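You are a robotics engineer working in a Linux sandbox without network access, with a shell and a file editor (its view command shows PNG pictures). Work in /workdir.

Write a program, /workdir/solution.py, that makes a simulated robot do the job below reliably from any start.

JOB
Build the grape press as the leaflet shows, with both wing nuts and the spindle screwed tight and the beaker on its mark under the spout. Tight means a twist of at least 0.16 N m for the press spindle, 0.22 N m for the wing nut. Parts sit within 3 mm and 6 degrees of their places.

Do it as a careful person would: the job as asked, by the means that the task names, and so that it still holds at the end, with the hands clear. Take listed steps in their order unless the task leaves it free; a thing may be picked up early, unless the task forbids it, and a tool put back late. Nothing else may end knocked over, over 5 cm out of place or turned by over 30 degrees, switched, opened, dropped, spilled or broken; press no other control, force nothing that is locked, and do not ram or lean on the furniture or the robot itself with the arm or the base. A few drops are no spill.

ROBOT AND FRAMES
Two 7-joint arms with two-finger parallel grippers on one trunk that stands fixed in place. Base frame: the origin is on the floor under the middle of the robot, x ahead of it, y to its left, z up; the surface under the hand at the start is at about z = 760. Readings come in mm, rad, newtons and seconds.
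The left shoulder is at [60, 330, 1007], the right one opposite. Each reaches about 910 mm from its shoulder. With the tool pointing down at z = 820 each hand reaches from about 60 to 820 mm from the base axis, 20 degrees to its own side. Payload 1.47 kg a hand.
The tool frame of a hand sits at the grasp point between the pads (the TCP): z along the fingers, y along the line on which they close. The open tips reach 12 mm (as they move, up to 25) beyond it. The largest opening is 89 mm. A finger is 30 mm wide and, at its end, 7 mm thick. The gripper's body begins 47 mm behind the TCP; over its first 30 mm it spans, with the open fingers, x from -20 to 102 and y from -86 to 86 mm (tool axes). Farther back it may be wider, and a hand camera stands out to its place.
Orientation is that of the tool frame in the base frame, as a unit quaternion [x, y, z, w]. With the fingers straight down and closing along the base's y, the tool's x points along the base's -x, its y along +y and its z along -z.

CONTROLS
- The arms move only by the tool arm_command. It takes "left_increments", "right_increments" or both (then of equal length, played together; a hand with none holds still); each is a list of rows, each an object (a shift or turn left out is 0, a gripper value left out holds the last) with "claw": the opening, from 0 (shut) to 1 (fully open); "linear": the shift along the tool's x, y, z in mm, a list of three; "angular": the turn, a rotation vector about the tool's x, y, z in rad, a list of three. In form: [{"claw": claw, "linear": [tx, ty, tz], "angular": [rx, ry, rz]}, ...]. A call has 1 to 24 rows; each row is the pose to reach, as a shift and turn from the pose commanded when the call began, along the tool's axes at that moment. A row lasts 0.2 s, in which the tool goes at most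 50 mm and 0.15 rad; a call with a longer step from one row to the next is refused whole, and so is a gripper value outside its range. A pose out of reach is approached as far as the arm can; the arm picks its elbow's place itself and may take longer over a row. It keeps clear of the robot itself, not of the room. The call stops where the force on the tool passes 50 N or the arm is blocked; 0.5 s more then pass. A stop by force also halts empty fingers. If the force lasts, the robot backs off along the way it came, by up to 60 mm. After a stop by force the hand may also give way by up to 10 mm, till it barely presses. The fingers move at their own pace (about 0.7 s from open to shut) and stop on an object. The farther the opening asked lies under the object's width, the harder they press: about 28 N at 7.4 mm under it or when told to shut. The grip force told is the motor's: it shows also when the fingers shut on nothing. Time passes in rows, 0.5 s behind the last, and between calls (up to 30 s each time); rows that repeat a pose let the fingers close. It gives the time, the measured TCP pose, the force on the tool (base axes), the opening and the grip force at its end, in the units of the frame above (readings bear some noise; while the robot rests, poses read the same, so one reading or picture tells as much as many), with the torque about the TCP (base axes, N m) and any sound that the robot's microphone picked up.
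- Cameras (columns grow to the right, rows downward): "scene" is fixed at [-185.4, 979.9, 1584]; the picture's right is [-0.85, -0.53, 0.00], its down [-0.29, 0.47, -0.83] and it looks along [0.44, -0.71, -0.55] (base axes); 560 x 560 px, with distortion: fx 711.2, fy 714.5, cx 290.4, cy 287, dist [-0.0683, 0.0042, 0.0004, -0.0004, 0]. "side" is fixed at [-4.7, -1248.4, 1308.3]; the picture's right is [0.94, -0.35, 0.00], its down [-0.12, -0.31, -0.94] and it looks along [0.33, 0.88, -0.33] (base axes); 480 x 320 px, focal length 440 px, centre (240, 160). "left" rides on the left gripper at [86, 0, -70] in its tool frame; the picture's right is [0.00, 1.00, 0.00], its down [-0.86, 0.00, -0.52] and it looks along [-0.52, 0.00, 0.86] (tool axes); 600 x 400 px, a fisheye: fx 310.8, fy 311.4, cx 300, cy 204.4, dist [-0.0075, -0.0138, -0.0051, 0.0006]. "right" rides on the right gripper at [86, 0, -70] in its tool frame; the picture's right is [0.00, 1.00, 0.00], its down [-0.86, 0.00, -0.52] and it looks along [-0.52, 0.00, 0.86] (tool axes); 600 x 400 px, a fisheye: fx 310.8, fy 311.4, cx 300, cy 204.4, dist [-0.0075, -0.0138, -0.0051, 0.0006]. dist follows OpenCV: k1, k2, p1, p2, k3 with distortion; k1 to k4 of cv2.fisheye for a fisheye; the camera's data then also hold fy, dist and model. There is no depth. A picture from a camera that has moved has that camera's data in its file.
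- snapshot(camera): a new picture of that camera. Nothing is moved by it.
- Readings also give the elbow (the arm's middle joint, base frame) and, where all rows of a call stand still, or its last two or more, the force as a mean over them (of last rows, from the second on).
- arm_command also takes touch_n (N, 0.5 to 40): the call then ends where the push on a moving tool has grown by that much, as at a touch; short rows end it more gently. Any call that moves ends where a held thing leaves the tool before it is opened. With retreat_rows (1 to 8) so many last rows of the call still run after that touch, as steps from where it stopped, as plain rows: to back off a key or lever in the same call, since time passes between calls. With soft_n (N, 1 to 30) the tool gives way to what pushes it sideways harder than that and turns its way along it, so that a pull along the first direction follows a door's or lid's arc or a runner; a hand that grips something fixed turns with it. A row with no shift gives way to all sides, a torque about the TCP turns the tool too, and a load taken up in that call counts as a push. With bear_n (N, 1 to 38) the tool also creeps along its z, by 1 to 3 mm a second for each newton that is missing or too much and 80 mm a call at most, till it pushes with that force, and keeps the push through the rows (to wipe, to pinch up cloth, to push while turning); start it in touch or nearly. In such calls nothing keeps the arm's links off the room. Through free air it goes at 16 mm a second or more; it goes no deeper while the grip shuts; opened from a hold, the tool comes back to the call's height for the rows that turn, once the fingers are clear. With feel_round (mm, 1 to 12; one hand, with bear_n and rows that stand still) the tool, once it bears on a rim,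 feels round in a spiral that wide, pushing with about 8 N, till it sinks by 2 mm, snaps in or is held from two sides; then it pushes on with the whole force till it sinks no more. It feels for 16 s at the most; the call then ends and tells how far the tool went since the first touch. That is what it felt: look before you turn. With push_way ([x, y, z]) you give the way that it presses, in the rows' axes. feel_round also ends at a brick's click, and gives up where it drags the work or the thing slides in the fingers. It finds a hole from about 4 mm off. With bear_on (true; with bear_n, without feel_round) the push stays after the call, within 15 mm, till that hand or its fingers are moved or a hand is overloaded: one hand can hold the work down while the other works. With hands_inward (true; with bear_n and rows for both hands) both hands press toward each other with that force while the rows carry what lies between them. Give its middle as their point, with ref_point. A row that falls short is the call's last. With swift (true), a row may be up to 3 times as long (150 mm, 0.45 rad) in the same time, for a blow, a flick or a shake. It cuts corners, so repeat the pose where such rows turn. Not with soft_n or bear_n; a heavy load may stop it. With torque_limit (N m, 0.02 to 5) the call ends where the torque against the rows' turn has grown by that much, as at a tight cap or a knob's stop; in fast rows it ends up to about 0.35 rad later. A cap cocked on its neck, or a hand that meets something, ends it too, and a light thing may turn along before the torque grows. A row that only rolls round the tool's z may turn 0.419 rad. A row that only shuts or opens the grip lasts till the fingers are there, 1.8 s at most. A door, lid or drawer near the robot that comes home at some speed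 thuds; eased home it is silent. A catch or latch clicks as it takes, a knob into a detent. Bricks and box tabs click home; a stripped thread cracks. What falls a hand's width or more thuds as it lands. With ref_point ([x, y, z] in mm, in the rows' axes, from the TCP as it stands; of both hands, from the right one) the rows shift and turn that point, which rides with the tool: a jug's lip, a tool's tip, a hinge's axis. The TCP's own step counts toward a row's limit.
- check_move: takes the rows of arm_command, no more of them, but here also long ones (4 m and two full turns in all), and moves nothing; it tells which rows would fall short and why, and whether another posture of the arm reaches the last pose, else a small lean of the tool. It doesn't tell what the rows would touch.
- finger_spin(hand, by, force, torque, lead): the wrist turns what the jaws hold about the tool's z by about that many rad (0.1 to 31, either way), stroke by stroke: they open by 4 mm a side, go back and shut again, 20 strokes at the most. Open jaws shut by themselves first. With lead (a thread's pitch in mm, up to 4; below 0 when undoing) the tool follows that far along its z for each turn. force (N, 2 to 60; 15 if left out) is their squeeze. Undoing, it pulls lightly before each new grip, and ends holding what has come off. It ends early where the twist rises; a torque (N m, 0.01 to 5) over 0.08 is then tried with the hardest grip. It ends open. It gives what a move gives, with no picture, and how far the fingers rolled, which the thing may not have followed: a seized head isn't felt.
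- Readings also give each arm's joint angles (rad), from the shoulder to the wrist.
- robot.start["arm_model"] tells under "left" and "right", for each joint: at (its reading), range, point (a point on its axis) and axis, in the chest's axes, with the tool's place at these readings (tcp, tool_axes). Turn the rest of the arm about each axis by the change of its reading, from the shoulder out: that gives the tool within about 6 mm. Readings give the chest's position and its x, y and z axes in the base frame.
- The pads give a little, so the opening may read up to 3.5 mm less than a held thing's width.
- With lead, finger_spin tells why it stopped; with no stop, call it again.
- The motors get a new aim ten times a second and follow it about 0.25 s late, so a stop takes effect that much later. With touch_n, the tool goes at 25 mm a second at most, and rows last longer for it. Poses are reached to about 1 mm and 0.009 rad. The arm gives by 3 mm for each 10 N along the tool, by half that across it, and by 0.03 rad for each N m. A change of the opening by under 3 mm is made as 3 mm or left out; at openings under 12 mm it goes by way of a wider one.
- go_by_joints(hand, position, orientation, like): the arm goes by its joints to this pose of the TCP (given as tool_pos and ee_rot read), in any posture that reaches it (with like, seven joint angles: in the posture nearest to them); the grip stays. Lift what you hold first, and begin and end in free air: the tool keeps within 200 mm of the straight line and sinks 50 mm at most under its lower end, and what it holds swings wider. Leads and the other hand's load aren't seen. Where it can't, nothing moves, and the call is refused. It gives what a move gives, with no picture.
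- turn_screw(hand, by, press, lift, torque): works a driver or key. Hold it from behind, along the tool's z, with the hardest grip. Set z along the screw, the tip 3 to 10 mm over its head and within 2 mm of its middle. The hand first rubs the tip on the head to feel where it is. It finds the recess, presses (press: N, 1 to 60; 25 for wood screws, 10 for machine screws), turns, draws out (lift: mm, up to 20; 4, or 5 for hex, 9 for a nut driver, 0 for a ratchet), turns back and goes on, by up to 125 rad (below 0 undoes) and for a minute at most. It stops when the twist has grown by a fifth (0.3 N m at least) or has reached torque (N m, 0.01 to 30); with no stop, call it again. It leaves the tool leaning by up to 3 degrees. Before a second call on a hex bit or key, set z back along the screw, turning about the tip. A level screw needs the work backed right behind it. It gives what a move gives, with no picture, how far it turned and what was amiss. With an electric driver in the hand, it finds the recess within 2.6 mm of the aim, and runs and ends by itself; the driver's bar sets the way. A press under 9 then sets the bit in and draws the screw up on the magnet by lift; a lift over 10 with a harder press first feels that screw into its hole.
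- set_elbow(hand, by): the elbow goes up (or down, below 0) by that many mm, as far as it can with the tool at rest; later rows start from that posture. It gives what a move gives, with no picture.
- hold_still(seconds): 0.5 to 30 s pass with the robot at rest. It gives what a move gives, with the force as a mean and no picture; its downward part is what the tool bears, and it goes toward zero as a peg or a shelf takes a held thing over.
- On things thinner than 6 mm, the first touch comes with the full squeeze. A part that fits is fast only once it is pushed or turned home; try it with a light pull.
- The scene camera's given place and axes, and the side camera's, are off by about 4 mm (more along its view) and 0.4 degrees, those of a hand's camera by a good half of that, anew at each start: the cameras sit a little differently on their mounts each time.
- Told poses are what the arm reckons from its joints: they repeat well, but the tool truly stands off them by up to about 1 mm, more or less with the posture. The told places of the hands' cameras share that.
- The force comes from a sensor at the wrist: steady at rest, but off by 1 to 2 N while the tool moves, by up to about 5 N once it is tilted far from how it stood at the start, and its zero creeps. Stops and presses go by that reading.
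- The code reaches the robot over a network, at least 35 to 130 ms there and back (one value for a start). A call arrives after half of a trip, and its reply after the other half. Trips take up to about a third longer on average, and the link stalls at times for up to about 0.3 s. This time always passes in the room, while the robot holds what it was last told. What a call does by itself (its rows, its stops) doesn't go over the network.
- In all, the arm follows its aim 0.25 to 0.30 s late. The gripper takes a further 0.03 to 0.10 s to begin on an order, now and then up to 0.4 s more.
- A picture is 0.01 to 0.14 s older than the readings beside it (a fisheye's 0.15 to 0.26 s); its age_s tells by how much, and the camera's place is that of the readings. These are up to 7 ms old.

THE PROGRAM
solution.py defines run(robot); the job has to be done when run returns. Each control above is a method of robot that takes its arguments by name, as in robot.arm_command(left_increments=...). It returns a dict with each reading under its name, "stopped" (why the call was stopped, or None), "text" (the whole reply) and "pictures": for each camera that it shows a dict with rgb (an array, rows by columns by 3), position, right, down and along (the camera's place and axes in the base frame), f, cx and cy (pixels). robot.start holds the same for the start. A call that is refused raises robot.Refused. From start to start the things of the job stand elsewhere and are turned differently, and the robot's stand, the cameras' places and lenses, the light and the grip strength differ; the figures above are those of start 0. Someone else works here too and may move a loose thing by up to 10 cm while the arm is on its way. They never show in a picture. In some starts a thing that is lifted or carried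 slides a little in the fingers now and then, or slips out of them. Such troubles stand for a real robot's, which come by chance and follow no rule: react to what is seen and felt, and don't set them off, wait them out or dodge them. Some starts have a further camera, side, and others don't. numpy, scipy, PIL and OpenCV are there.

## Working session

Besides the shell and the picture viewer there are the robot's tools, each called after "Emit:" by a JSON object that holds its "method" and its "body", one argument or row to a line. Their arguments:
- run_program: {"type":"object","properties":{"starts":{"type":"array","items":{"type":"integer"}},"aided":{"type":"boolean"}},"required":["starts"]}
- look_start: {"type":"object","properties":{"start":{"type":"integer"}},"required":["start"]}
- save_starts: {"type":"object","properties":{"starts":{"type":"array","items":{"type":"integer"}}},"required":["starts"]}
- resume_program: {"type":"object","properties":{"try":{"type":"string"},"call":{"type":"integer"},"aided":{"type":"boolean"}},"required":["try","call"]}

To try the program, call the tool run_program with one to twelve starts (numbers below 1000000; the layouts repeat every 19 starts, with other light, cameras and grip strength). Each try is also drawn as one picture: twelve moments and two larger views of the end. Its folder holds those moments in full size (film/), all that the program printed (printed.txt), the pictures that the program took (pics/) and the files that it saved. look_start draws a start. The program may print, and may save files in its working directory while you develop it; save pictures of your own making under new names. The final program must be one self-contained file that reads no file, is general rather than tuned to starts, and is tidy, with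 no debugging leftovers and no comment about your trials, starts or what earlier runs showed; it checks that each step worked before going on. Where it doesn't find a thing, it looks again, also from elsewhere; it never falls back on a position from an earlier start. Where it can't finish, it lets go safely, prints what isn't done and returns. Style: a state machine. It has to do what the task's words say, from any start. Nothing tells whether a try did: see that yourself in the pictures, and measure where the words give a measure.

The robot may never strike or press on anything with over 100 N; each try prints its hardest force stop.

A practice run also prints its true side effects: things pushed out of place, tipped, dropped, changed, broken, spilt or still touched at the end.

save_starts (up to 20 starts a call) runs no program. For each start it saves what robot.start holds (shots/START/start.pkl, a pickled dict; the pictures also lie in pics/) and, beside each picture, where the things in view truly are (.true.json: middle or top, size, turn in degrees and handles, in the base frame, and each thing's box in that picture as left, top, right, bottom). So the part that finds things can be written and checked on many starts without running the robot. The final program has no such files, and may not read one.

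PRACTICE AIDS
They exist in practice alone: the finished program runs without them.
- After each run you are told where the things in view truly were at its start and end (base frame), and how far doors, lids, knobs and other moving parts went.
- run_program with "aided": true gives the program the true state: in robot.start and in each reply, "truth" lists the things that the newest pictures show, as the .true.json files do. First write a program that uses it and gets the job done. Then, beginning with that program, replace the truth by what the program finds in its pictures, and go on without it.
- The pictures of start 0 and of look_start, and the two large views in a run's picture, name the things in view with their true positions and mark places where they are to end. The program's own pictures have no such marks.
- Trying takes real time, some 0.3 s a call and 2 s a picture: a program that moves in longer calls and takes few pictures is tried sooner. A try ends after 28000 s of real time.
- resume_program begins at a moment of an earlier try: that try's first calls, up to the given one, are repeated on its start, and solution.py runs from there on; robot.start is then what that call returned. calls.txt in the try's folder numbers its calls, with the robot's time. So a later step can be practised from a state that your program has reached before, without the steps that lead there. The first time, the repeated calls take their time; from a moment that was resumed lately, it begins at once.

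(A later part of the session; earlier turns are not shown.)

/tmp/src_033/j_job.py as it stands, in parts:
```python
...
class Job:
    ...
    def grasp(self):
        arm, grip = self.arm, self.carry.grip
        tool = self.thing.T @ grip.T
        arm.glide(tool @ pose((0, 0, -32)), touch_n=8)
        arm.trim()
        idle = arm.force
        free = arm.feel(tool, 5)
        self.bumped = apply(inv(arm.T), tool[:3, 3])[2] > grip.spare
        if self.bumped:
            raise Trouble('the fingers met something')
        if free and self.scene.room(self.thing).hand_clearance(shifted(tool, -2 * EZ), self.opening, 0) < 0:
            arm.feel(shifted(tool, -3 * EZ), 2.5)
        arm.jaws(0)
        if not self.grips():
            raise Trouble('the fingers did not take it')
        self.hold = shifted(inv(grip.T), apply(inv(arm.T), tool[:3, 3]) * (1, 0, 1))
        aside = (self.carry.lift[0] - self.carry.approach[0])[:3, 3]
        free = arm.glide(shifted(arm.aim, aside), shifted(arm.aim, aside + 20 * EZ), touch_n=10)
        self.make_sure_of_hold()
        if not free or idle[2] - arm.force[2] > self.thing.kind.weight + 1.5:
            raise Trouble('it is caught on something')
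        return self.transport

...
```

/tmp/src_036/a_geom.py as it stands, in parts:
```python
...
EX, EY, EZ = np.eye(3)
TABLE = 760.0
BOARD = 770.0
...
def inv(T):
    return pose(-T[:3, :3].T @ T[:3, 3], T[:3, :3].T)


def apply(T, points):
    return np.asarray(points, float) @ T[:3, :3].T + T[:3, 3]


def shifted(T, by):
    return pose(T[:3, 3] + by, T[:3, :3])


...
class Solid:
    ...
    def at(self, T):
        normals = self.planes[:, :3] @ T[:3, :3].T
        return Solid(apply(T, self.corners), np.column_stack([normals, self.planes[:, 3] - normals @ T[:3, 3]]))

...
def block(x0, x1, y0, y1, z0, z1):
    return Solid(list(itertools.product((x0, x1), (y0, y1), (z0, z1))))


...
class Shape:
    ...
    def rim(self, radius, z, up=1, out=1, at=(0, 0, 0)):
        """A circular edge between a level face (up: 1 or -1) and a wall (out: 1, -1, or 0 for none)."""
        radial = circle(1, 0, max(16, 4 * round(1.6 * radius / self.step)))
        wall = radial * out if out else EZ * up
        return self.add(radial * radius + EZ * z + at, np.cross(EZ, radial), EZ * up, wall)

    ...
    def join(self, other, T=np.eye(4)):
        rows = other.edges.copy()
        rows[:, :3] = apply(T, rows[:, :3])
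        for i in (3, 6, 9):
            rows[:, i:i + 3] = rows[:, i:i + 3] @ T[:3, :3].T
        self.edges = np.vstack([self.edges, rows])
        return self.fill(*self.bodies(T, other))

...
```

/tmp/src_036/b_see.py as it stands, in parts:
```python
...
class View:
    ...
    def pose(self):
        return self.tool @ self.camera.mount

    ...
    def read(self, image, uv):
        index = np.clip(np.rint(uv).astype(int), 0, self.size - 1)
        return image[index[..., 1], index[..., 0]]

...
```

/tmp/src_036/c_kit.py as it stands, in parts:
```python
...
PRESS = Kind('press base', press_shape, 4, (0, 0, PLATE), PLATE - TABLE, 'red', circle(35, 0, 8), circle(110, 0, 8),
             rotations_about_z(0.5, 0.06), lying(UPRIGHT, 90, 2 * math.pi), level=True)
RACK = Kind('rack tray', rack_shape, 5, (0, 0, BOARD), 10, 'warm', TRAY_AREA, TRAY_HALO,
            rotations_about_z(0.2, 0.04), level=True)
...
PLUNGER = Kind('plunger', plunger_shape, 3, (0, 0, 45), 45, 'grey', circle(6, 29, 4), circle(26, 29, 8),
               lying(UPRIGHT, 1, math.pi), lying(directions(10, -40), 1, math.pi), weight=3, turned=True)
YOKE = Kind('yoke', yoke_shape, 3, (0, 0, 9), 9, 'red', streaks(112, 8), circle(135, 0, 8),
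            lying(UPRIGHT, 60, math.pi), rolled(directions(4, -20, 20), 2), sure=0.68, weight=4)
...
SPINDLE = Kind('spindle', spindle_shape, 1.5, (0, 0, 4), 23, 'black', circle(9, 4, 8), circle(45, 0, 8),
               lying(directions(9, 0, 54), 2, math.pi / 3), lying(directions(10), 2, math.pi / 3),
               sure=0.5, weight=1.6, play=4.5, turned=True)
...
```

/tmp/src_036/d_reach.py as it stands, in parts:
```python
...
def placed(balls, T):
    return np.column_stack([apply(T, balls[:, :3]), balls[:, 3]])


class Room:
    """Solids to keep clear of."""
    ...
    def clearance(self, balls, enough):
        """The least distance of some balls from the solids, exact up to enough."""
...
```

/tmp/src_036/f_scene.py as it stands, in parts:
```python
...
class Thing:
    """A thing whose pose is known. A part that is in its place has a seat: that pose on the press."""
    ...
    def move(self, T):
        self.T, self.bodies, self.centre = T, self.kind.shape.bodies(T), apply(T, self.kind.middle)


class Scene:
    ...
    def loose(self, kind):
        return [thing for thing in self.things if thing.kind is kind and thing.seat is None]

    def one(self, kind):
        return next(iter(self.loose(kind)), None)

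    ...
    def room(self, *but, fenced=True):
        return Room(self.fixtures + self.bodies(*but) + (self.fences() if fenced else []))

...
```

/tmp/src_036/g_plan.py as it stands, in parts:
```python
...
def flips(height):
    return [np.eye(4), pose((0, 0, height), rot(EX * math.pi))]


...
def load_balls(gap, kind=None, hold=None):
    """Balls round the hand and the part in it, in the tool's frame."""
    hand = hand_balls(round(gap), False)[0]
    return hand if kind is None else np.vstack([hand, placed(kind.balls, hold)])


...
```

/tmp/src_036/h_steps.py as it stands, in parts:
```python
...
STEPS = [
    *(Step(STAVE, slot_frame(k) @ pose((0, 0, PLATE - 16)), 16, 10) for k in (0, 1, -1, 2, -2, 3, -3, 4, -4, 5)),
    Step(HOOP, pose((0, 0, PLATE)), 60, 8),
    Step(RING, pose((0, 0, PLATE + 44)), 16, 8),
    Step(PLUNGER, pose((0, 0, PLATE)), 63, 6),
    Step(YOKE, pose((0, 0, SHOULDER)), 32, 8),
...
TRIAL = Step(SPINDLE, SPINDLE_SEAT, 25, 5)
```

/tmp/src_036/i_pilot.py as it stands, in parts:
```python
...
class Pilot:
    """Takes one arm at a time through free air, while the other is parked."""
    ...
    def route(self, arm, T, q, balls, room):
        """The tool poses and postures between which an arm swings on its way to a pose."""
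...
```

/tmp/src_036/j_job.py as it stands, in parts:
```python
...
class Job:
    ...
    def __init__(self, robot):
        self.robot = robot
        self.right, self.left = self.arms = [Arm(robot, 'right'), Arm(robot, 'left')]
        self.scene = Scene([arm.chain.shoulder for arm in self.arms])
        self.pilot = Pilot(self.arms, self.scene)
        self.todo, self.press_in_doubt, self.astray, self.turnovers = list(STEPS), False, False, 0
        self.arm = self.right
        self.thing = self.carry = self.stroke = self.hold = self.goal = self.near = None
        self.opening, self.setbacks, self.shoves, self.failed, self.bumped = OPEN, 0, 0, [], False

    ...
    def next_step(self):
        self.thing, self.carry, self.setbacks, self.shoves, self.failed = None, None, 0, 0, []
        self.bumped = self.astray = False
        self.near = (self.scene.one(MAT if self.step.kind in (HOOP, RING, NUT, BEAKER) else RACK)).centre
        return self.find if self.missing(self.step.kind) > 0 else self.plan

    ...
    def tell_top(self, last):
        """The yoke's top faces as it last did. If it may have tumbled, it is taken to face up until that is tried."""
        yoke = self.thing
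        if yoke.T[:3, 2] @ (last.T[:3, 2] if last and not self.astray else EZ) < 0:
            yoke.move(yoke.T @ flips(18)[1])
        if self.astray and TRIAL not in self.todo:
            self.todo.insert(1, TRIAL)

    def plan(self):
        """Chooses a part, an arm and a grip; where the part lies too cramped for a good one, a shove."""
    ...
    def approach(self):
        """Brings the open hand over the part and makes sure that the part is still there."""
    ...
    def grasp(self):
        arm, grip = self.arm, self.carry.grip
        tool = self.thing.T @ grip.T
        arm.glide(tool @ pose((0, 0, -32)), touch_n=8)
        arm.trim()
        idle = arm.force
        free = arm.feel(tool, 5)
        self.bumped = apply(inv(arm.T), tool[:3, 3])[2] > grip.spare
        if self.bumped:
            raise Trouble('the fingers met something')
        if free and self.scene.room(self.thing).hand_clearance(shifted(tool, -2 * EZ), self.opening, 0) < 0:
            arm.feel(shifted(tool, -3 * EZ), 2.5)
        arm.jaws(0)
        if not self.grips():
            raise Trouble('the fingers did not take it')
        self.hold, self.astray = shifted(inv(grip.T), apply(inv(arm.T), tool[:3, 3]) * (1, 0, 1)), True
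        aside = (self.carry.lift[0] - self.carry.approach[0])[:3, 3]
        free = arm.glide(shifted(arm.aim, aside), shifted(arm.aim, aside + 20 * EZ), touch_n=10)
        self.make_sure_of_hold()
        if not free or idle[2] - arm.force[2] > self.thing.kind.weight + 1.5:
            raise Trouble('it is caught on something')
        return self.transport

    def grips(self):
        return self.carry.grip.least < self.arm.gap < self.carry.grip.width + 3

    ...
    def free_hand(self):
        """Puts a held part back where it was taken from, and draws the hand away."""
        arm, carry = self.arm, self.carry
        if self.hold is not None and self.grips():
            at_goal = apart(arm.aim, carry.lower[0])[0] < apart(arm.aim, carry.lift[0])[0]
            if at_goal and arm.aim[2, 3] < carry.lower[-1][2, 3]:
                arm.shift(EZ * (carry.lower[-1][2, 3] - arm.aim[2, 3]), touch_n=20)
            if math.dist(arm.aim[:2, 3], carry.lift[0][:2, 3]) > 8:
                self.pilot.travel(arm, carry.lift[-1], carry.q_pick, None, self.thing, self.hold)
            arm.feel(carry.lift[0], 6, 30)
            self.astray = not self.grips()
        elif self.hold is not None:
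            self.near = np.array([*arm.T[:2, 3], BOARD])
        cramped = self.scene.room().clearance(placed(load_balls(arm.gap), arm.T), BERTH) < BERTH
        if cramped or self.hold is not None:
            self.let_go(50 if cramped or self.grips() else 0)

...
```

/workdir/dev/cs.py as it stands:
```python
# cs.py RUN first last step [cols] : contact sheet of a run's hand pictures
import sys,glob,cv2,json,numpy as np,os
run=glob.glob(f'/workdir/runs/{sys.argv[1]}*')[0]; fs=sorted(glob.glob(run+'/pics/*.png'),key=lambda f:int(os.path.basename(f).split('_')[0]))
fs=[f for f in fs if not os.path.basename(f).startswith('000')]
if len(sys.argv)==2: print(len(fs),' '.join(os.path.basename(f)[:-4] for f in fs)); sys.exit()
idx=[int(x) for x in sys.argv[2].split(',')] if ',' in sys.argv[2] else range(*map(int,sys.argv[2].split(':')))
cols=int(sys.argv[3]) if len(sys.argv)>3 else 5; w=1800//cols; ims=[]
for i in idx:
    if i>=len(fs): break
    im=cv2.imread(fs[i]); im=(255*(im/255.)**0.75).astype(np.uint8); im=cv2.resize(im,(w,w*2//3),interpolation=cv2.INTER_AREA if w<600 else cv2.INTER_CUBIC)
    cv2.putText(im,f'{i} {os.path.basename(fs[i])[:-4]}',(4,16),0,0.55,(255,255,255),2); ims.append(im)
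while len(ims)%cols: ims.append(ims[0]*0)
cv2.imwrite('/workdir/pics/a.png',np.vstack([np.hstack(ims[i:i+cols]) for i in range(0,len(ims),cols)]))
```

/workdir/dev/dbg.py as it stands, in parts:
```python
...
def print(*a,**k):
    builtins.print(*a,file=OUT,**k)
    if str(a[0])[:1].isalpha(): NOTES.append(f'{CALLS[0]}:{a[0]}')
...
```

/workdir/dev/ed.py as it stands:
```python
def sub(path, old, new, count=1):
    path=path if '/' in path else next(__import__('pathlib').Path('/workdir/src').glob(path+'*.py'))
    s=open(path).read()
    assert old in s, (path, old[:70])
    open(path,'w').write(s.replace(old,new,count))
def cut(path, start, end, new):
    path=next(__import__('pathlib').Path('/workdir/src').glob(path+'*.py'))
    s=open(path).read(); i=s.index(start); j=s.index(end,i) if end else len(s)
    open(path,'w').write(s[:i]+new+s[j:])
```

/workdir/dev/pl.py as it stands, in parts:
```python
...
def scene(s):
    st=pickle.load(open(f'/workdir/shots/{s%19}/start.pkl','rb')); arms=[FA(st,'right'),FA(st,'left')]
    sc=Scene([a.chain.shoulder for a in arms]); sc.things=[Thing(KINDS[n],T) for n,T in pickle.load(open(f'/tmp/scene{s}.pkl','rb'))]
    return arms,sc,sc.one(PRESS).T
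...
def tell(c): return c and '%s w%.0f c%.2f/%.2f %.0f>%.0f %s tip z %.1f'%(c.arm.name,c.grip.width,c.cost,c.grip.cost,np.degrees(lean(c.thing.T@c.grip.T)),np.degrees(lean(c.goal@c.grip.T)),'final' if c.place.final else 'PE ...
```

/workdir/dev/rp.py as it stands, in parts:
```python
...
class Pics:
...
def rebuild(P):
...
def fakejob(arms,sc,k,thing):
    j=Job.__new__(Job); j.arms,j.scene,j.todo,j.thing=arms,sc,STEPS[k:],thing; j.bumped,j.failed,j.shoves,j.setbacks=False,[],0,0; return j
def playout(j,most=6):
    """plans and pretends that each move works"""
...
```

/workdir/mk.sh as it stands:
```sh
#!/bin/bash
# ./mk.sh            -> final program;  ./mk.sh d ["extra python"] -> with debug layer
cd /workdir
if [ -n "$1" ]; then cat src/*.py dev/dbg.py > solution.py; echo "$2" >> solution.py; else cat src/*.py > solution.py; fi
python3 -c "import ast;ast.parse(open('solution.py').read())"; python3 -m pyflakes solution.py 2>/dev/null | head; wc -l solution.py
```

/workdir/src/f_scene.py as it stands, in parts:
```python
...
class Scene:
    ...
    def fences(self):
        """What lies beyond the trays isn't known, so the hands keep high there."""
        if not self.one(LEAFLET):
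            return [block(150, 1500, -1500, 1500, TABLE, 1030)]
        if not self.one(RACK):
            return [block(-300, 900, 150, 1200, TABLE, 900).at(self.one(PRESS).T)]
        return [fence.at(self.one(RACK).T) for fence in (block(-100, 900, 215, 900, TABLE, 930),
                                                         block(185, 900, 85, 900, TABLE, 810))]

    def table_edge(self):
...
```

View /workdir/pics/a.png

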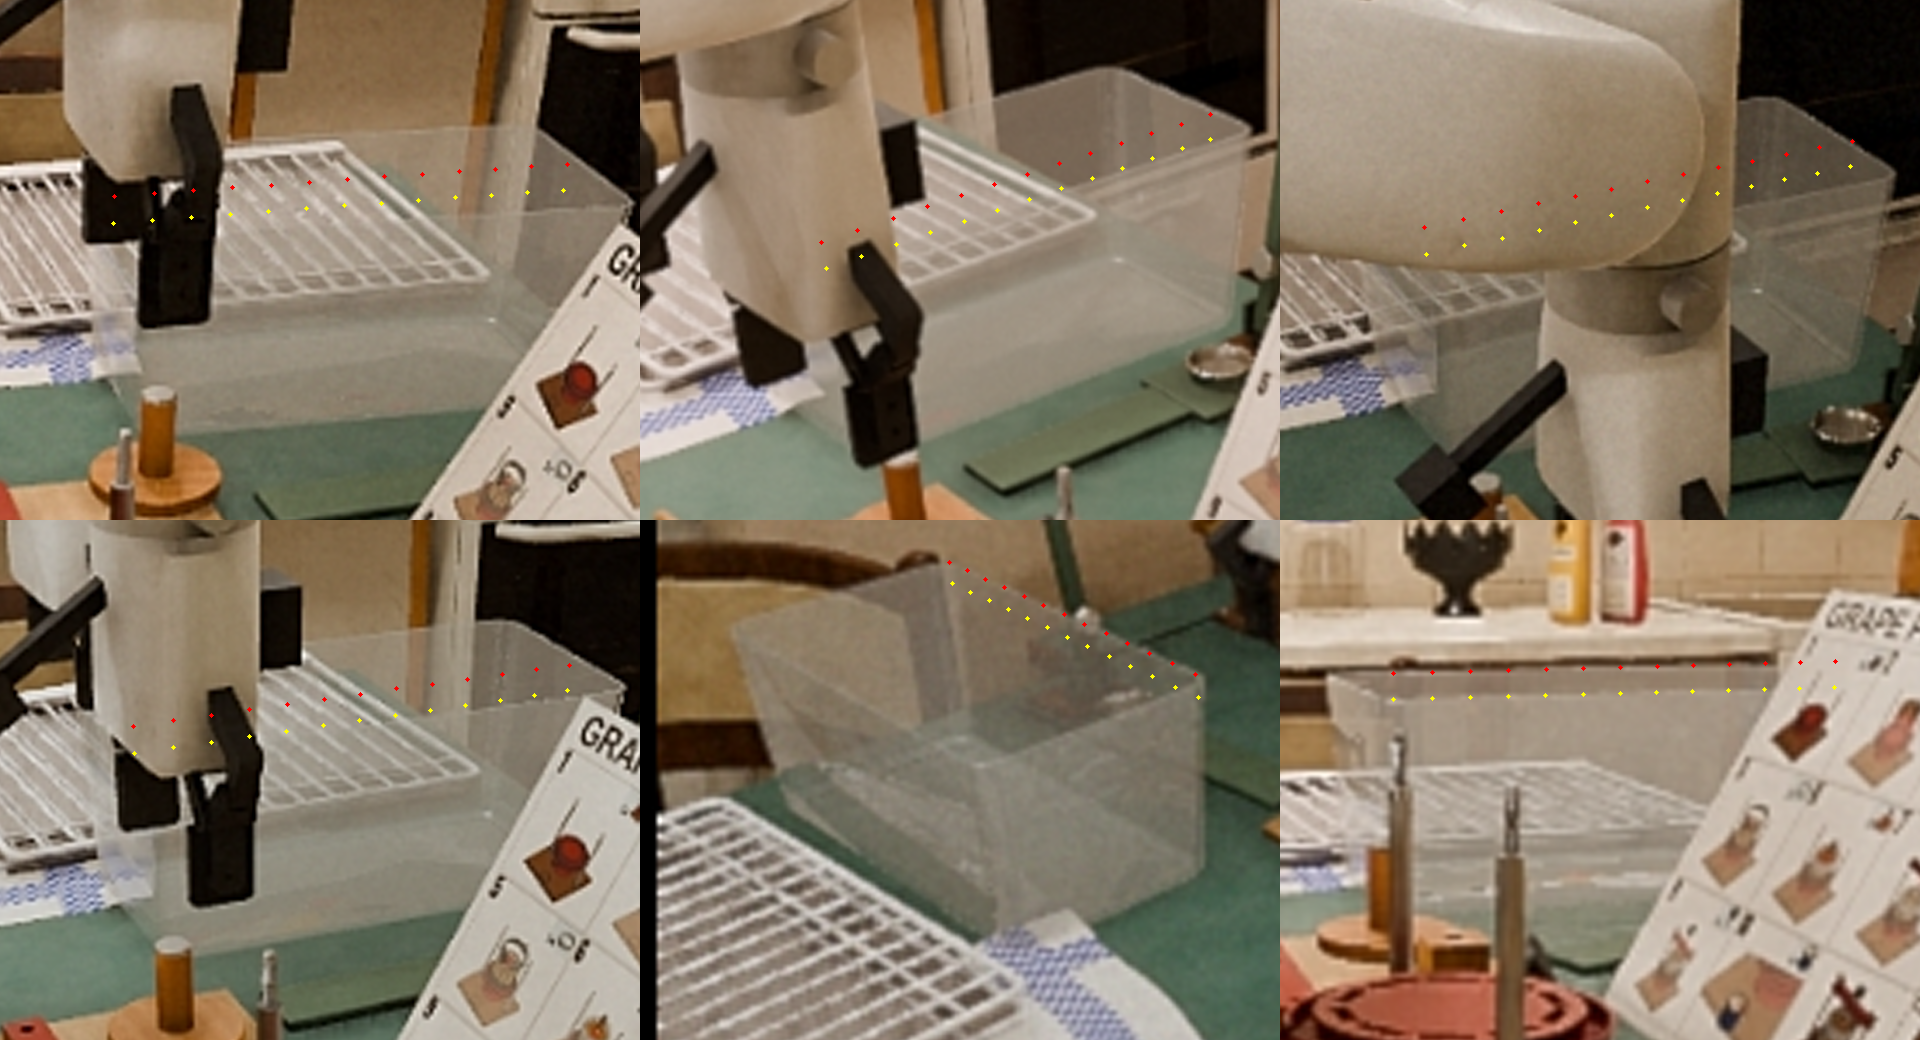

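```bash
cd /workdir; python3 - <<'E'
exec(open('/workdir/dev/ed.py').read())
sub('f_',"""block(-300, 900, 150, 1200, TABLE, 900).at""","""block(-300, 900, 150, 1200, TABLE, 960).at""")
sub('f_',"""(block(-100, 900, 215, 900, TABLE, 930),
""","""(block(-100, 900, 215, 900, TABLE, 930),
                                                         block(90, 900, 180, 900, TABLE, 960),
""")
E
cat dev/cover.py; sed -n 20,60p dev/pl.py; cat > solution.py <<'E'
import numpy as np, cv2
def run(robot):
    print(robot.start['text'])
    for cam in ('scene','left','side'):
        try: robot.snapshot(camera=cam)
        except robot.Refused as e: print(e)
E
```

```text
# cover.py KIND step seed n : planning coverage for random dropped poses
exec(open('/workdir/dev/rp.py').read())
from scipy.spatial import Delaunay
kind=KINDS[sys.argv[1]]; k=int(sys.argv[2]); rng=np.random.default_rng(int(sys.argv[3])); n=int(sys.argv[4])
def fresh(s):
    arms,sc,pr=scene(s)
    for step in STEPS[:k]:
        th=min(sc.loose(step.kind),key=lambda t:math.dist(t.centre,pr[:3,3])); th.move(pr@step.seat); th.seat=step.seat
    return arms,sc,pr
RS={YOKE:[np.eye(4),np.eye(4),turn(EY*math.pi/2)],STAVE:[turn(EY*math.pi/2)]*3+[ON_SIDE],HOOP:[np.eye(4)],RING:[np.eye(4)],PLUNGER:[np.eye(4),turn(EX*1.04)],BEAKER:[np.eye(4),ON_SIDE],SPINDLE:[turn(EX*1.22)],NUT:[np.eye(4),ON_SIDE,turn(EX*math.pi)]}[kind]
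starts=[int(os.path.basename(f)[5:-4]) for f in glob.glob('/tmp/scene*.pkl') if os.path.basename(f)[5:-4].isdigit()]
done=0
while done<n:
    s=int(rng.choice(starts))
    try: arms,sc,pr=fresh(s)
    except Exception: continue
    if not sc.loose(kind): continue
    th=min(sc.loose(kind),key=lambda t:math.dist(t.centre,pr[:3,3])); sc.things.remove(th); room=sc.room(fenced=False)
    for _ in range(300):
        u=rng.random()**1.3; front=apply(pr,(-150,0,0)); xy=((1-u)**2*th.centre+2*u*(1-u)*(0.5*front+0.5*(th.centre+pr[:3,3])/2)+u*u*pr[:3,3])[:2]+rng.normal(0,25,2)
        rest=RS[rng.integers(len(RS))]; yaw=yaw_of(th.T)+rng.normal(0,0.2) if kind is YOKE else rng.uniform(0,6.3)
        T=flat(0,0,0,yaw)@rest; T[:3,3]=(*xy,0)-apply(T,kind.middle)
        pts=placed(kind.balls,T)[:,:3]; gap=pts[:,2]-room.ground(pts[:,:2],850); T=shifted(T,-EZ*gap.min()); touch=pts[gap<gap.min()+1.5,:2]
        if room.clearance(placed(kind.balls,T),2)<-0.7: continue
        try:
            if kind in(YOKE,STAVE,HOOP,RING) and Delaunay(touch).find_simplex(xy)<0: continue
        except Exception: continue
        break
    else: continue
    if os.environ.get("V"): print("case",s,apply(inv(pr),apply(T,kind.middle)).round(0),(inv(pr)@T)[:3,2].round(2),flush=True)
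    th=sc.note(kind,T); t0=time.time(); r=playout(fakejob(arms,sc,k,th)); done+=1
    ok='ok ' if 'final' in r[-1] else 'BAD'
    print(ok,s,apply(inv(pr),apply(T,kind.middle)).round(0),'rack',onrack(sc,T,kind)[0].round(0),(inv(pr)@T)[:3,2].round(1),[x if len(x)<7 else ' '.join(x.split()[1:4]) for x in r],round(time.time()-t0),flush=True)
    if ok=='BAD': pickle.dump((s,k,T),open(f'/tmp/bad_{kind.name[-4:]}_{sys.argv[3]}_{done}.pkl','wb'))
            gap=g.width+SLACK; c=pl.clearance(pl.room,th.T@g.T,gap); r['best']=round(max(r['best'],c),1)
            if c<1: continue
            r['pick']+=1
            if pl.clearance(pl.own,g.T,gap)<1: continue
            r['own']+=1
            if pl.clearance(pl.room,goal@g.T,gap)<1: continue
            r['goal']+=1
            r['ikp']|={a.name[0] for a in arms if pl.postures(a,th.T@g.T)}; r['ikg']|={a.name[0] for a in arms if pl.postures(a,goal@g.T)}
            if r['ways']<3:
                h=pl.ways(g,th.T,np.zeros(3)); t=pl.ways(g,goal,place.aside); r['w']=(bool(h),bool(t)); r['ways']+=bool(h and t)
                if h and t: r['p']=[(bool(pl.posture(a,*h)),bool(pl.posture(a,*t[::-1]))) for a in arms]
            break
    for k,r in list(seen.items())[:n]: print(k,r)
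def checkpoint(run,call):
    D=pickle.load(open(f'/workdir/runs/{run}/log.pkl','rb')); d=D['ck'][call]; st=d['start']; arms=[FA(st,'right'),FA(st,'left')]
    sc=Scene([a.chain.shoulder for a in arms]); sc.things=[Thing(KINDS[n],T) for n,T,_ in d['things']]
    for t,(_,_,seat) in zip(sc.things,d['things']): t.seat=seat
    return arms,sc,(None if d['thing'] is None else sc.things[d['thing']]),STEPS[len(STEPS)-d['todo']]
def tell(c): return c and '%s w%.0f c%.2f/%.2f %.0f>%.0f %s tip z %.1f'%(c.arm.name,c.grip.width,c.cost,c.grip.cost,np.degrees(lean(c.thing.T@c.grip.T)),np.degrees(lean(c.goal@c.grip.T)),'final' if c.place.final else 'PERCH',apply(c.thing.T@c.grip.T,EZ*finger_tip(c.grip.width))[2])
```

Emit:
{"method": "resume_program", "body": {
  "try": "036_start154",
  "call": 290
}}

```text
start 154: the program ran to its end; ended at 517 s after 3 calls; force stops 0; side effects: none; picture: runs/040_start154/film.png
truly, at the start (base frame, mm): grape press base middle [416.0, -73.0, 862.0], turned -94.0 degrees; oak stave middle [278.0, 324.0, 808.0], turned -90.0 degrees; oak stave middle [278.0, 272.0, 808.0], turned -90.0 degrees; oak stave middle [278.0, 220.0, 808.0], turned -90.0 degrees; oak stave middle [278.0, 168.0, 808.0], turned -90.0 degrees; oak stave middle [278.0, 116.0, 808.0], turned -90.0 degrees; oak stave middle [333.0, 324.0, 808.0], turned -90.0 degrees; oak stave middle [333.0, 272.0, 808.0], turned -90.0 degrees; oak stave middle [333.0, 220.0, 808.0], turned -90.0 degrees; oak stave middle [333.0, 168.0, 808.0], turned -90.0 degrees; oak stave middle [333.0, 116.0, 808.0], turned -90.0 degrees; pressing plunger middle [489.0, 304.0, 808.0], turned 8.0 degrees; press yoke middle [393.0, 220.0, 779.0], turned -90.0 degrees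; lower hoop middle [288.0, -306.0, 778.0], turned 162.0 degrees; top ring middle [481.0, -322.0, 779.0], turned -90.0 degrees; juice beaker middle [481.0, -504.0, 786.0], turned -122.0 degrees
truly, at the end (base frame, mm): grape press base middle [416.0, -73.0, 862.0], turned -94.0 degrees; oak stave middle [390.0, -71.0, 856.0], turned 86.0 degrees; oak stave middle [403.0, -39.0, 856.0], turned -130.0 degrees; oak stave middle [433.0, -20.0, 856.0], turned -166.0 degrees; oak stave middle [466.0, -23.0, 856.0], turned 158.0 degrees; oak stave middle [493.0, -45.0, 856.0], turned -58.0 degrees; oak stave middle [399.0, -104.0, 856.0], turned 122.0 degrees; oak stave middle [425.0, -127.0, 856.0], turned 158.0 degrees; oak stave middle [460.0, -129.0, 856.0], turned 14.0 degrees; oak stave middle [489.0, -111.0, 856.0], turned 50.0 degrees; oak stave middle [502.0, -78.0, 856.0], turned -94.0 degrees; pressing plunger middle [489.0, 304.0, 808.0], turned 8.0 degrees; press yoke middle [393.0, 220.0, 779.0], turned -90.0 degrees; lower hoop middle [288.0, -306.0, 778.0], turned 162.0 degrees; top ring middle [481.0, -322.0, 779.0], turned -90.0 degrees; juice beaker middle [481.0, -504.0, 786.0], turned -122.0 degrees
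time: 516.5
left_tool_pos: [384.3, -187.2, 979.6]
left_ee_rot: [0.991, -0.074, -0.115, 0.004]
left_force: [0.0, 0.1, 1.6]
left_moment: [-0.01, -0.04, 0.02]
left_finger_gap: 88.9
left_finger_force: 0.1
left_joint angles: [0.932, 0.646, 0.009, 1.087, 0.176, 1.553, 0.775]
left_elbow: [190.0, 154.0, 1208.9]
right_tool_pos: [199.8, -640.2, 1136.9]
right_ee_rot: [0.839, -0.544, 0.001, 0.0]
right_force: [0.6, -0.1, 0.2]
right_moment: [0.03, 0.08, -0.01]
right_finger_gap: 18.6
right_finger_force: 0.1
right_joint angles: [-1.126, -0.435, -0.016, 1.972, -0.007, 1.602, 0.009]
right_elbow: [27.2, -262.0, 1295.0]
chest position: [-0.2, -0.1, 1007.0]
chest axes: [[1.0, -0.0001, 0.0], [0.0001, 1.0, 0.0], [0.0, 0.0, 1.0]]
```

Emit:
{"method": "resume_program", "body": {
  "try": "036_start154",
  "call": 291
}}

```text
start 154: the program ran to its end; ended at 521 s after 3 calls; force stops 0; side effects: none; picture: runs/041_start154/film.png
truly, at the start (base frame, mm): grape press base middle [416.0, -73.0, 862.0], turned -94.0 degrees; oak stave middle [278.0, 324.0, 808.0], turned -90.0 degrees; oak stave middle [278.0, 272.0, 808.0], turned -90.0 degrees; oak stave middle [278.0, 220.0, 808.0], turned -90.0 degrees; oak stave middle [278.0, 168.0, 808.0], turned -90.0 degrees; oak stave middle [278.0, 116.0, 808.0], turned -90.0 degrees; oak stave middle [333.0, 324.0, 808.0], turned -90.0 degrees; oak stave middle [333.0, 272.0, 808.0], turned -90.0 degrees; oak stave middle [333.0, 220.0, 808.0], turned -90.0 degrees; oak stave middle [333.0, 168.0, 808.0], turned -90.0 degrees; oak stave middle [333.0, 116.0, 808.0], turned -90.0 degrees; pressing plunger middle [489.0, 304.0, 808.0], turned 8.0 degrees; press yoke middle [393.0, 220.0, 779.0], turned -90.0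 degrees; lower hoop middle [288.0, -306.0, 778.0], turned 162.0 degrees; top ring middle [481.0, -322.0, 779.0], turned -90.0 degrees; juice beaker middle [481.0, -504.0, 786.0], turned -122.0 degrees
truly, at the end (base frame, mm): grape press base middle [416.0, -73.0, 862.0], turned -94.0 degrees; oak stave middle [390.0, -71.0, 856.0], turned 86.0 degrees; oak stave middle [403.0, -39.0, 856.0], turned -130.0 degrees; oak stave middle [433.0, -20.0, 856.0], turned -166.0 degrees; oak stave middle [466.0, -23.0, 856.0], turned 158.0 degrees; oak stave middle [493.0, -45.0, 856.0], turned -58.0 degrees; oak stave middle [399.0, -104.0, 856.0], turned 122.0 degrees; oak stave middle [425.0, -127.0, 856.0], turned 158.0 degrees; oak stave middle [460.0, -129.0, 856.0], turned 14.0 degrees; oak stave middle [489.0, -111.0, 856.0], turned 50.0 degrees; oak stave middle [502.0, -78.0, 856.0], turned -94.0 degrees; pressing plunger middle [489.0, 304.0, 808.0], turned 8.0 degrees; press yoke middle [393.0, 220.0, 779.0], turned -90.0 degrees; lower hoop middle [288.0, -306.0, 778.0], turned 162.0 degrees; top ring middle [481.0, -322.0, 779.0], turned -90.0 degrees; juice beaker middle [481.0, -504.0, 786.0], turned -122.0 degrees
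time: 520.5
left_tool_pos: [224.2, -282.6, 936.7]
left_ee_rot: [0.978, -0.16, -0.129, -0.018]
left_force: [0.0, -0.1, 1.6]
left_moment: [0.0, -0.05, 0.0]
left_finger_gap: 88.9
left_finger_force: 0.1
left_joint angles: [0.733, 1.061, 1.166, 0.944, -0.681, 1.656, 1.26]
left_elbow: [225.0, 116.0, 1131.9]
right_tool_pos: [199.7, -639.7, 1137.1]
right_ee_rot: [0.84, -0.543, 0.001, 0.0]
right_force: [0.6, -0.2, 0.0]
right_moment: [0.03, 0.09, 0.0]
right_finger_gap: 18.6
right_finger_force: 0.1
right_joint angles: [-1.126, -0.436, -0.016, 1.974, -0.007, 1.604, 0.009]
right_elbow: [26.2, -262.0, 1295.0]
left joints allow a turn about the tool's z of: [0.349, -1.222]
chest position: [-0.1, -0.1, 1007.0]
chest axes: [[1.0, 0.0, 0.0], [0.0, 1.0, 0.0], [0.0, 0.0, 1.0]]
```

```bash
cd /workdir; ./mk.sh d; for s in 144 145 146 153; do echo $s; grep -n snapshot runs/036_start$s/calls.txt | awk '{printf "%d:%s ", NR-1, $1}' | sed 's/:[0-9]*:/:/g' | cut -c300-1500; echo; done
```

```text
2637 solution.py
144
 48:278 49:286 50:290 51:299 52:307 53:311 54:320 55:328 56:334 57:344 58:352 59:360 60:369 61:377 62:382 63:394 64:405 65:408 66:411 67:415 68:424 69:432 70:440 71:510 72:514 73:517 74:520 75:524 76:539 77:545 78:557 79:567 80:570 81:573 82:577 83:586 84:594 85:599 86:669 87:674 88:679 89:682 90:685 91:689 92:699 93:706 94:713 95:765 96:769 97:779 98:787 99:792 100:796 101:800 

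145
48:273 49:277 50:286 51:294 52:298 53:307 54:316 55:320 56:323 57:326 58:329 59:332 60:335 61:339 62:349 63:357 64:363 65:374 66:382 67:387 68:394 69:402 70:408 71:420 72:432 73:435 74:439 75:443 76:452 77:460 78:465 79:535 80:548 81:551 82:554 83:557 84:560 85:563 86:567 87:579 88:590 89:593 90:596 91:599 92:603 93:606 94:610 95:620 96:629 97:634 98:637 99:640 100:644 101:712 102:716 103:726 104:744 105:749 106:802 107:806 108:821 109:829 110:835 111:838 112:841 113:844 114:848 115:851 116:858 117:866 118:874 

146
 48:260 49:264 50:274 51:282 52:287 53:296 54:304 55:308 56:319 57:327 58:331 59:340 60:347 61:352 62:362 63:370 64:375 65:386 66:394 67:402 68:411 69:423 70:426 71:429 72:435 73:447 74:455 75:462 76:473 77:481 78:485 79:488 80:491 81:494 82:497 83:500 84:507 85:515 86:523 87:527 88:530 89:533 90:536 91:539 92:542 93:549 94:557 95:565 96:573 97:583 98:591 99:598 100:606 101:614 102:619 103:628 104:637 105:641 106:716 107:721 108:733 109:744 110:747 111:750 112:754 113:763 114:772 115:776 116:855 117:859 118:868 119:876 120:880 121:934 122:938 123:952 124:960 

153
 48:284 49:292 50:297 51:307 52:315 53:319 54:322 55:325 56:330 57:341 58:349 59:355 60:365 61:374 62:381 63:388 64:406 65:410 66:413 67:416 68:419 69:422 70:425 71:429 72:439 73:456 74:466 75:477 76:480 77:483 78:487 79:497 80:516 81:524 82:592 83:598 84:610 85:621 86:624 87:627 88:636 89:645 90:652 91:659 92:725 93:732 94:742 95:760 96:767 97:821 98:825 99:836 100:844 101:849 102:853 103:856 
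```

```bash
cd /workdir; python3 dev/cs.py 036_start144 71,72,73,74,75,76,86,95,101 5; cp pics/a.png /tmp/a1.png; python3 dev/cs.py 036_start146 76,77,78,79,80,85,86,87,88,95 5; cp pics/a.png /tmp/a2.png; python3 dev/cs.py 036_start153 63,64,65,66,67 5; python3 -c "
import cv2,numpy as np
cv2.imwrite('/workdir/pics/a.png',np.vstack([cv2.imread(f) for f in ('/tmp/a1.png','/tmp/a2.png','/workdir/pics/a.png')]))"
```

```text
(no output)
```

View /workdir/pics/a.png

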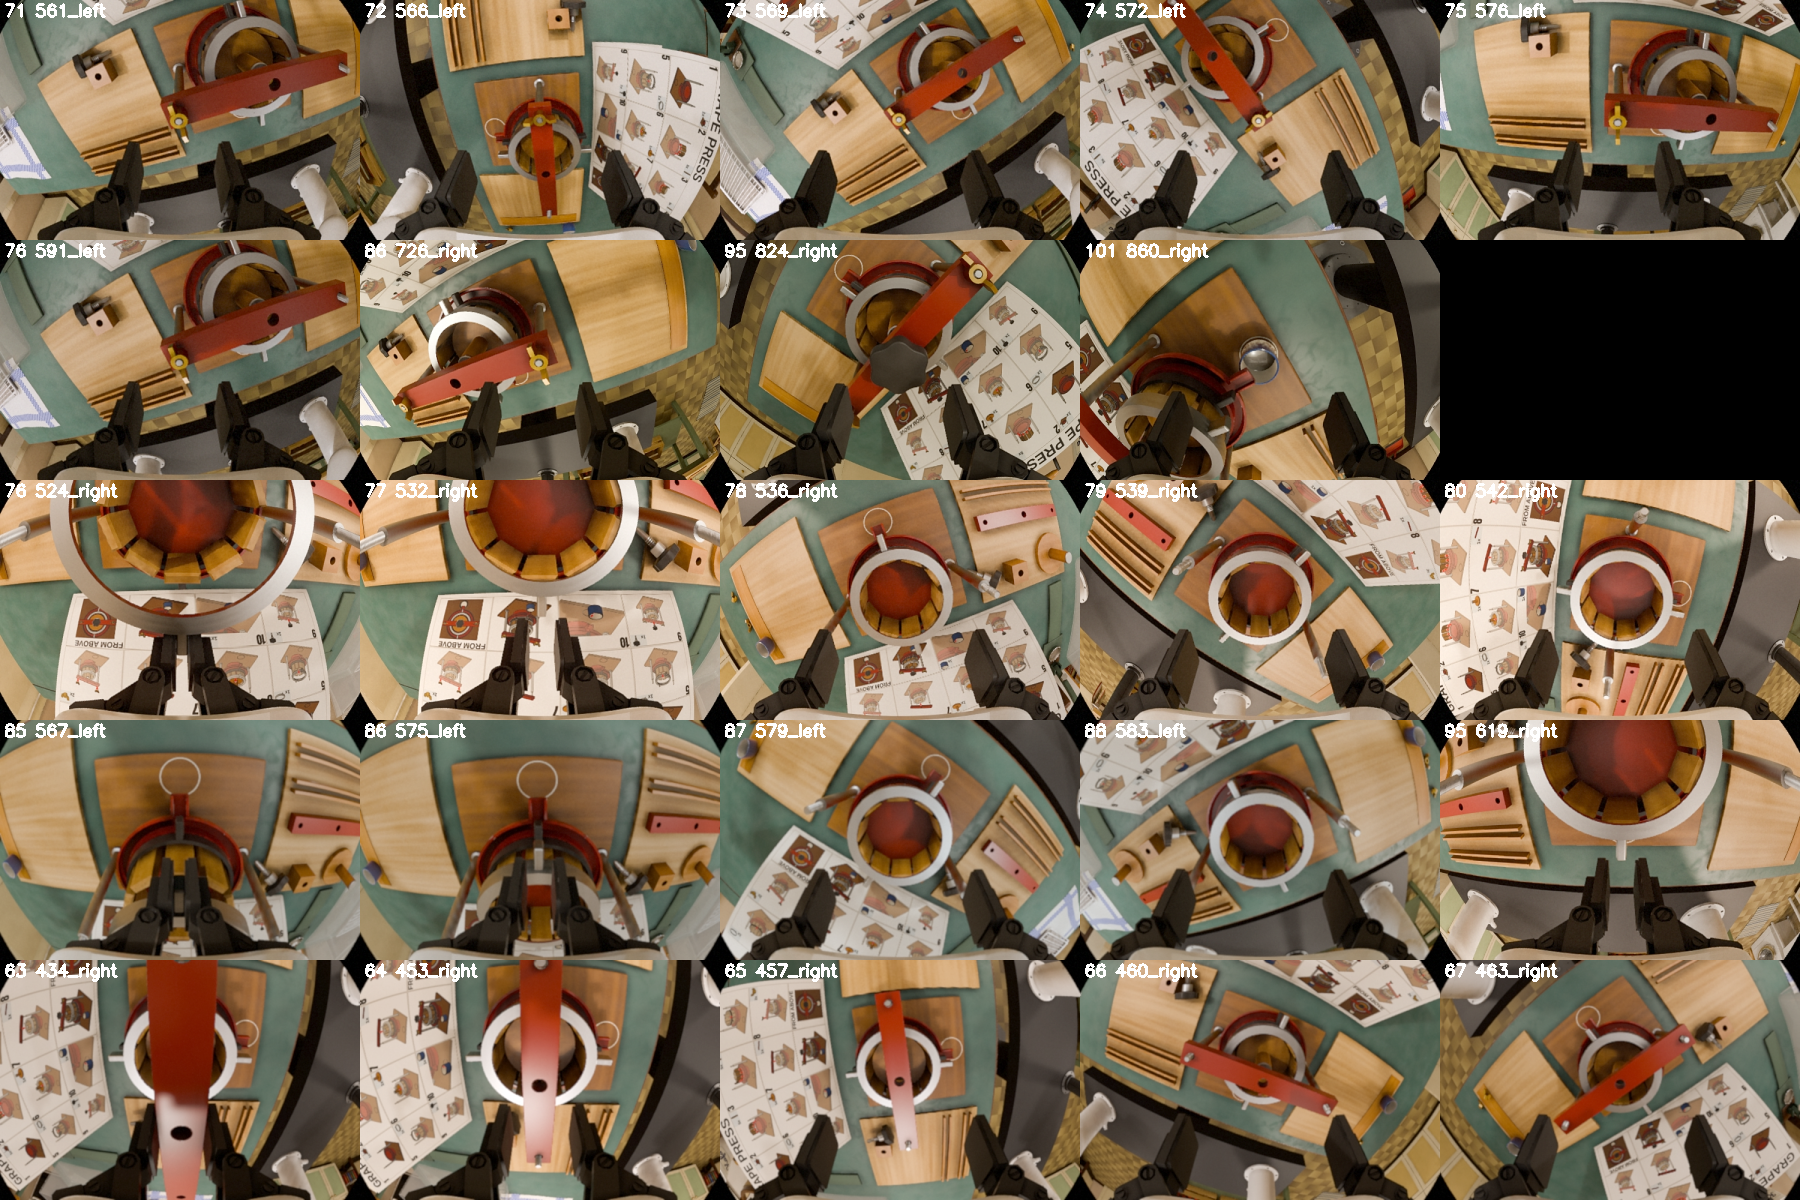

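```bash
cd /workdir; python3 - <<'E'
exec(open('/workdir/dev/ed.py').read())
sub('j_','''        """The yoke's top faces as it last did. If it may have tumbled, it is taken to face up until that is tried."""
        yoke = self.thing
        if yoke.T[:3, 2] @ (last.T[:3, 2] if last and not self.astray else EZ) < 0:
            yoke.move(yoke.T @ flips(18)[1])
        if self.astray and TRIAL not in self.todo:
            self.todo.insert(1, TRIAL)
''','''        """The yoke's top faces as it last did. If it has tumbled, it is taken to face up until that is tried."""
        yoke, top = self.thing, last.T[:3, 2] if last else EZ
        tumbled = self.dropped or yoke.centre[2] < self.near[2] - 25 or abs(yoke.T[:3, 2] @ top) < 0.5
        if yoke.T[:3, 2] @ (EZ if tumbled else top) < 0:
            yoke.move(yoke.T @ flips(18)[1])
        if tumbled and TRIAL not in self.todo:
            self.todo.insert(1, TRIAL)
''')
sub('j_',"self.press_in_doubt, self.astray, self.turnovers","self.press_in_doubt, self.dropped, self.turnovers")
sub('j_',"self.bumped = self.astray = False","self.bumped = self.dropped = False")
sub('j_',"self.hold, self.astray = shifted(inv(grip.T), apply(inv(arm.T), tool[:3, 3]) * (1, 0, 1)), True","self.hold = shifted(inv(grip.T), apply(inv(arm.T), tool[:3, 3]) * (1, 0, 1))")
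sub('j_',"""            self.astray = not self.grips()
        elif self.hold is not None:
            self.near = np.array([*arm.T[:2, 3], BOARD])
""","""        if self.hold is not None and not self.grips():
            self.near, self.dropped = np.array([*arm.T[:2, 3], BOARD]), True
""")
E
grep -n astray src/*.py; sed -n '/def free_hand/,/def give_up/p' src/j_job.py; ./mk.sh d; cat > /tmp/allplan.py <<'E'
exec(open('/workdir/dev/rp.py').read())
old=Scene.fences
def oldf(self):
    f=old(self); return [f[0],f[2]] if len(f)==3 else f
for s in map(int,sys.argv[1:]):
    out=[]
    for fn in (oldf,old):
        Scene.fences=fn; arms,sc,pr=scene(s); row=[]
        for k,step in enumerate(STEPS):
            th=min(sc.loose(step.kind),key=lambda t:math.dist(t.centre,pr[:3,3]))
            if step.kind in (PLUNGER,YOKE,SPINDLE) or k in (8,9): row.append(step.kind.name[:5]+' '+'|'.join(' '.join(x.split()[:5]) for x in playout(fakejob(arms,sc,k,th))))
            th.move(pr@step.seat); th.seat=step.seat
        out.append(row)
    print(s,[(a,b) for a,b in zip(*out) if a!=b] or 'same',flush=True)
E
(OPENBLAS_NUM_THREADS=1 timeout -s INT 560 python3 /tmp/allplan.py 0 1 2 3 4 5 6 7 8 > /tmp/o1.txt 2>&1 &  OPENBLAS_NUM_THREADS=1 timeout -s INT 560 python3 /tmp/allplan.py 9 10 11 12 13 14 15 16 17 18 > /tmp/o2.txt 2>&1; wait); cat /tmp/o1.txt /tmp/o2.txt
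```

```text
    def free_hand(self):
        """Puts a held part back where it was taken from, and draws the hand away."""
        arm, carry = self.arm, self.carry
        if self.hold is not None and self.grips():
            at_goal = apart(arm.aim, carry.lower[0])[0] < apart(arm.aim, carry.lift[0])[0]
            if at_goal and arm.aim[2, 3] < carry.lower[-1][2, 3]:
                arm.shift(EZ * (carry.lower[-1][2, 3] - arm.aim[2, 3]), touch_n=20)
            if math.dist(arm.aim[:2, 3], carry.lift[0][:2, 3]) > 8:
                self.pilot.travel(arm, carry.lift[-1], carry.q_pick, None, self.thing, self.hold)
            arm.feel(carry.lift[0], 6, 30)
        if self.hold is not None and not self.grips():
            self.near, self.dropped = np.array([*arm.T[:2, 3], BOARD]), True
        cramped = self.scene.room().clearance(placed(load_balls(arm.gap), arm.T), BERTH) < BERTH
        if cramped or self.hold is not None:
            self.let_go(50 if cramped or self.grips() else 0)

    def give_up(self):
2637 solution.py
0 same
1 [('plung left w24 c0.17/0.07 0>0 final', 'plung left w24 c0.38/0.17 0>0 final')]
2 same
3 same
4 same
5 same
Traceback (most recent call last):
  File "/tmp/allplan.py", line 10, in <module>
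    th=min(sc.loose(step.kind),key=lambda t:math.dist(t.centre,pr[:3,3]))
ValueError: min() iterable argument is empty
9 same
10 same
11 [('spind left w52 c0.88/0.18 24>45 final', 'spind left w52 c0.85/0.11 25>45 final')]
12 same
13 same
Traceback (most recent call last):
  File "/tmp/allplan.py", line 10, in <module>
    th=min(sc.loose(step.kind),key=lambda t:math.dist(t.centre,pr[:3,3]))
ValueError: min() iterable argument is empty
```

```bash
cd /workdir; python3 - <<'E'
s=open('/tmp/allplan.py').read()
s=s.replace("            th=min(","            if not sc.loose(step.kind): row.append('no '+step.kind.name); continue\n            th=min(")
s=s.replace("for s in map(int,sys.argv[1:]):\n    out=[]","for s in map(int,sys.argv[1:]):\n    out=[]; Scene.fences=old; A,S=rebuild(Pics(sorted(os.path.basename(r) for r in glob.glob('/workdir/runs/03[036]_*') if int(r.split('start')[1])%19==s)[-1])); keep=[(t.kind,t.T) for t in S.things]")
s=s.replace("arms,sc,pr=scene(s)","arms,sc=A,S; sc.things=[Thing(*x) for x in keep]; pr=sc.one(PRESS).T")
s=s.replace("or 'same',","or 'same',[r for r in out[1] if r.startswith('no')],")
open('/tmp/allplan.py','w').write(s)
E
(OPENBLAS_NUM_THREADS=1 timeout -s INT 560 python3 /tmp/allplan.py 6 7 8 17 > /tmp/o1.txt 2>&1 &  OPENBLAS_NUM_THREADS=1 timeout -s INT 560 python3 /tmp/allplan.py 14 15 16 18 > /tmp/o2.txt 2>&1; wait); cat /tmp/o1.txt /tmp/o2.txt
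```

```text
6 [('plung left w24 c0.17/0.07 0>0 final', 'plung left w24 c0.21/0.10 0>0 final')] []
7 same []
8 same []
17 same ['no spindle']
14 same []
15 same []
16 same []
Traceback (most recent call last):
  File "/tmp/allplan.py", line 6, in <module>
    out=[]; Scene.fences=old; A,S=rebuild(Pics(sorted(os.path.basename(r) for r in glob.glob('/workdir/runs/03[036]_*') if int(r.split('start')[1])%19==s)[-1])); keep=[(t.kind,t.T) for t in S.things]
                                  ~~~~~~~^^^^^^^^^^^^^^^^^^^^^^^^^^^^^^^^^^^^^^^^^^^^^^^^^^^^^^^^^^^^^^^^^^^^^^^^^^^^^^^^^^^^^^^^^^^^^^^^^^^^^^^^^^^^^^^^^^^^^^^
  File "<string>", line 20, in rebuild
AssertionError
```

```bash
cd /workdir; cat > /tmp/sw.py <<'E'
exec(open('/workdir/dev/rp.py').read())
old=Scene.fences
def oldf(self):
    f=old(self); return [f[0],f[2]] if len(f)==3 else f
for fn in (oldf,old):
    Scene.fences=fn; arms,sc,pr=scene(18)
    for k,step in enumerate(STEPS[:14]):
        th=min(sc.loose(step.kind),key=lambda t:math.dist(t.centre,pr[:3,3]))
        if step.kind is PLUNGER: print(playout(fakejob(arms,sc,k,th)))
        th.move(pr@step.seat); th.seat=step.seat
    j=fakejob(arms,sc,16,sc.one(SPINDLE)); j.plan(); c=j.carry; print(tell(c)); a=c.arm
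    a.q=a.chain.parking; a.aim=a.chain.pose(a.q); balls=load_balls(89)
    r=Pilot(arms,sc).route(a,c.approach[-1],c.q_pick,balls,sc.room())
    print([ (T[:3,3].round(0),q) for T,q in r])
    R=inv(sc.one(RACK).T); rim=Room([block(120,540,190,430,760,940).at(sc.one(RACK).T)])
    for (_,s),(_,e) in zip(r,r[1:]):
        print([round(rim.clearance(placed(balls,a.chain.pose(q)),99)) for q in np.linspace(s,e,30)])
        qs=np.array([0.082,0.792,0.009,0.916,0.265,1.742,0.183]); L=np.linspace(s,e,200); i=np.abs(L-qs).sum(1).argmin(); print(i,L[i]-qs)
E
OPENBLAS_NUM_THREADS=1 timeout -s INT 560 python3 /tmp/sw.py
```

```text
['right w24 c0.08/0.07 0>0 final tip z 823.0']
left w52 c0.77/0.04 27>45 final tip z 789.4
[(array([ 200.,  640., 1187.]), array([-1.15, -0.38, -0.  ,  1.78,  0.  ,  1.74,  0.  ])), (array([626.,  89., 897.]), array([0.27, 0.95, 0.  , 0.81, 0.31, 1.72, 0.21]))]
[99, 99, 99, 99, 99, 99, 99, 99, 99, 99, 99, 99, 99, 99, 99, 99, 99, 99, 91, 78, 65, 51, 37, 23, 8, -6, 10, 2, 20, 47]
174 [ 0.01 -0.01 -0.01  0.02  0.   -0.02  0.01]
['right w24 c0.08/0.07 0>0 final tip z 823.0']
left w52 c0.77/0.04 27>45 final tip z 789.4
[(array([ 200.,  640., 1337.]), array([-1.15,  0.02, -0.  ,  0.82,  0.  ,  2.29,  0.  ])), (array([ 259.,  379., 1319.]), array([-0.44, -0.7 ,  0.  ,  1.6 ,  0.15,  2.01,  0.11])), (array([626.,  89., 897.]), array([0.27, 0.95, 0.  , 0.81, 0.31, 1.72, 0.21]))]
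[99, 99, 99, 99, 99, 99, 99, 99, 99, 99, 99, 99, 99, 99, 99, 99, 99, 99, 99, 99, 99, 99, 99, 99, 99, 99, 99, 99, 99, 99]
24 [-1.14 -0.86 -0.01  0.   -0.25  0.52 -0.17]
[99, 99, 99, 99, 99, 99, 99, 99, 99, 99, 99, 99, 99, 99, 99, 99, 99, 99, 99, 99, 99, 99, 97, 75, 52, 48, 40, 32, 34, 47]
179 [ 0.12 -0.   -0.01 -0.02  0.03  0.01  0.02]
```

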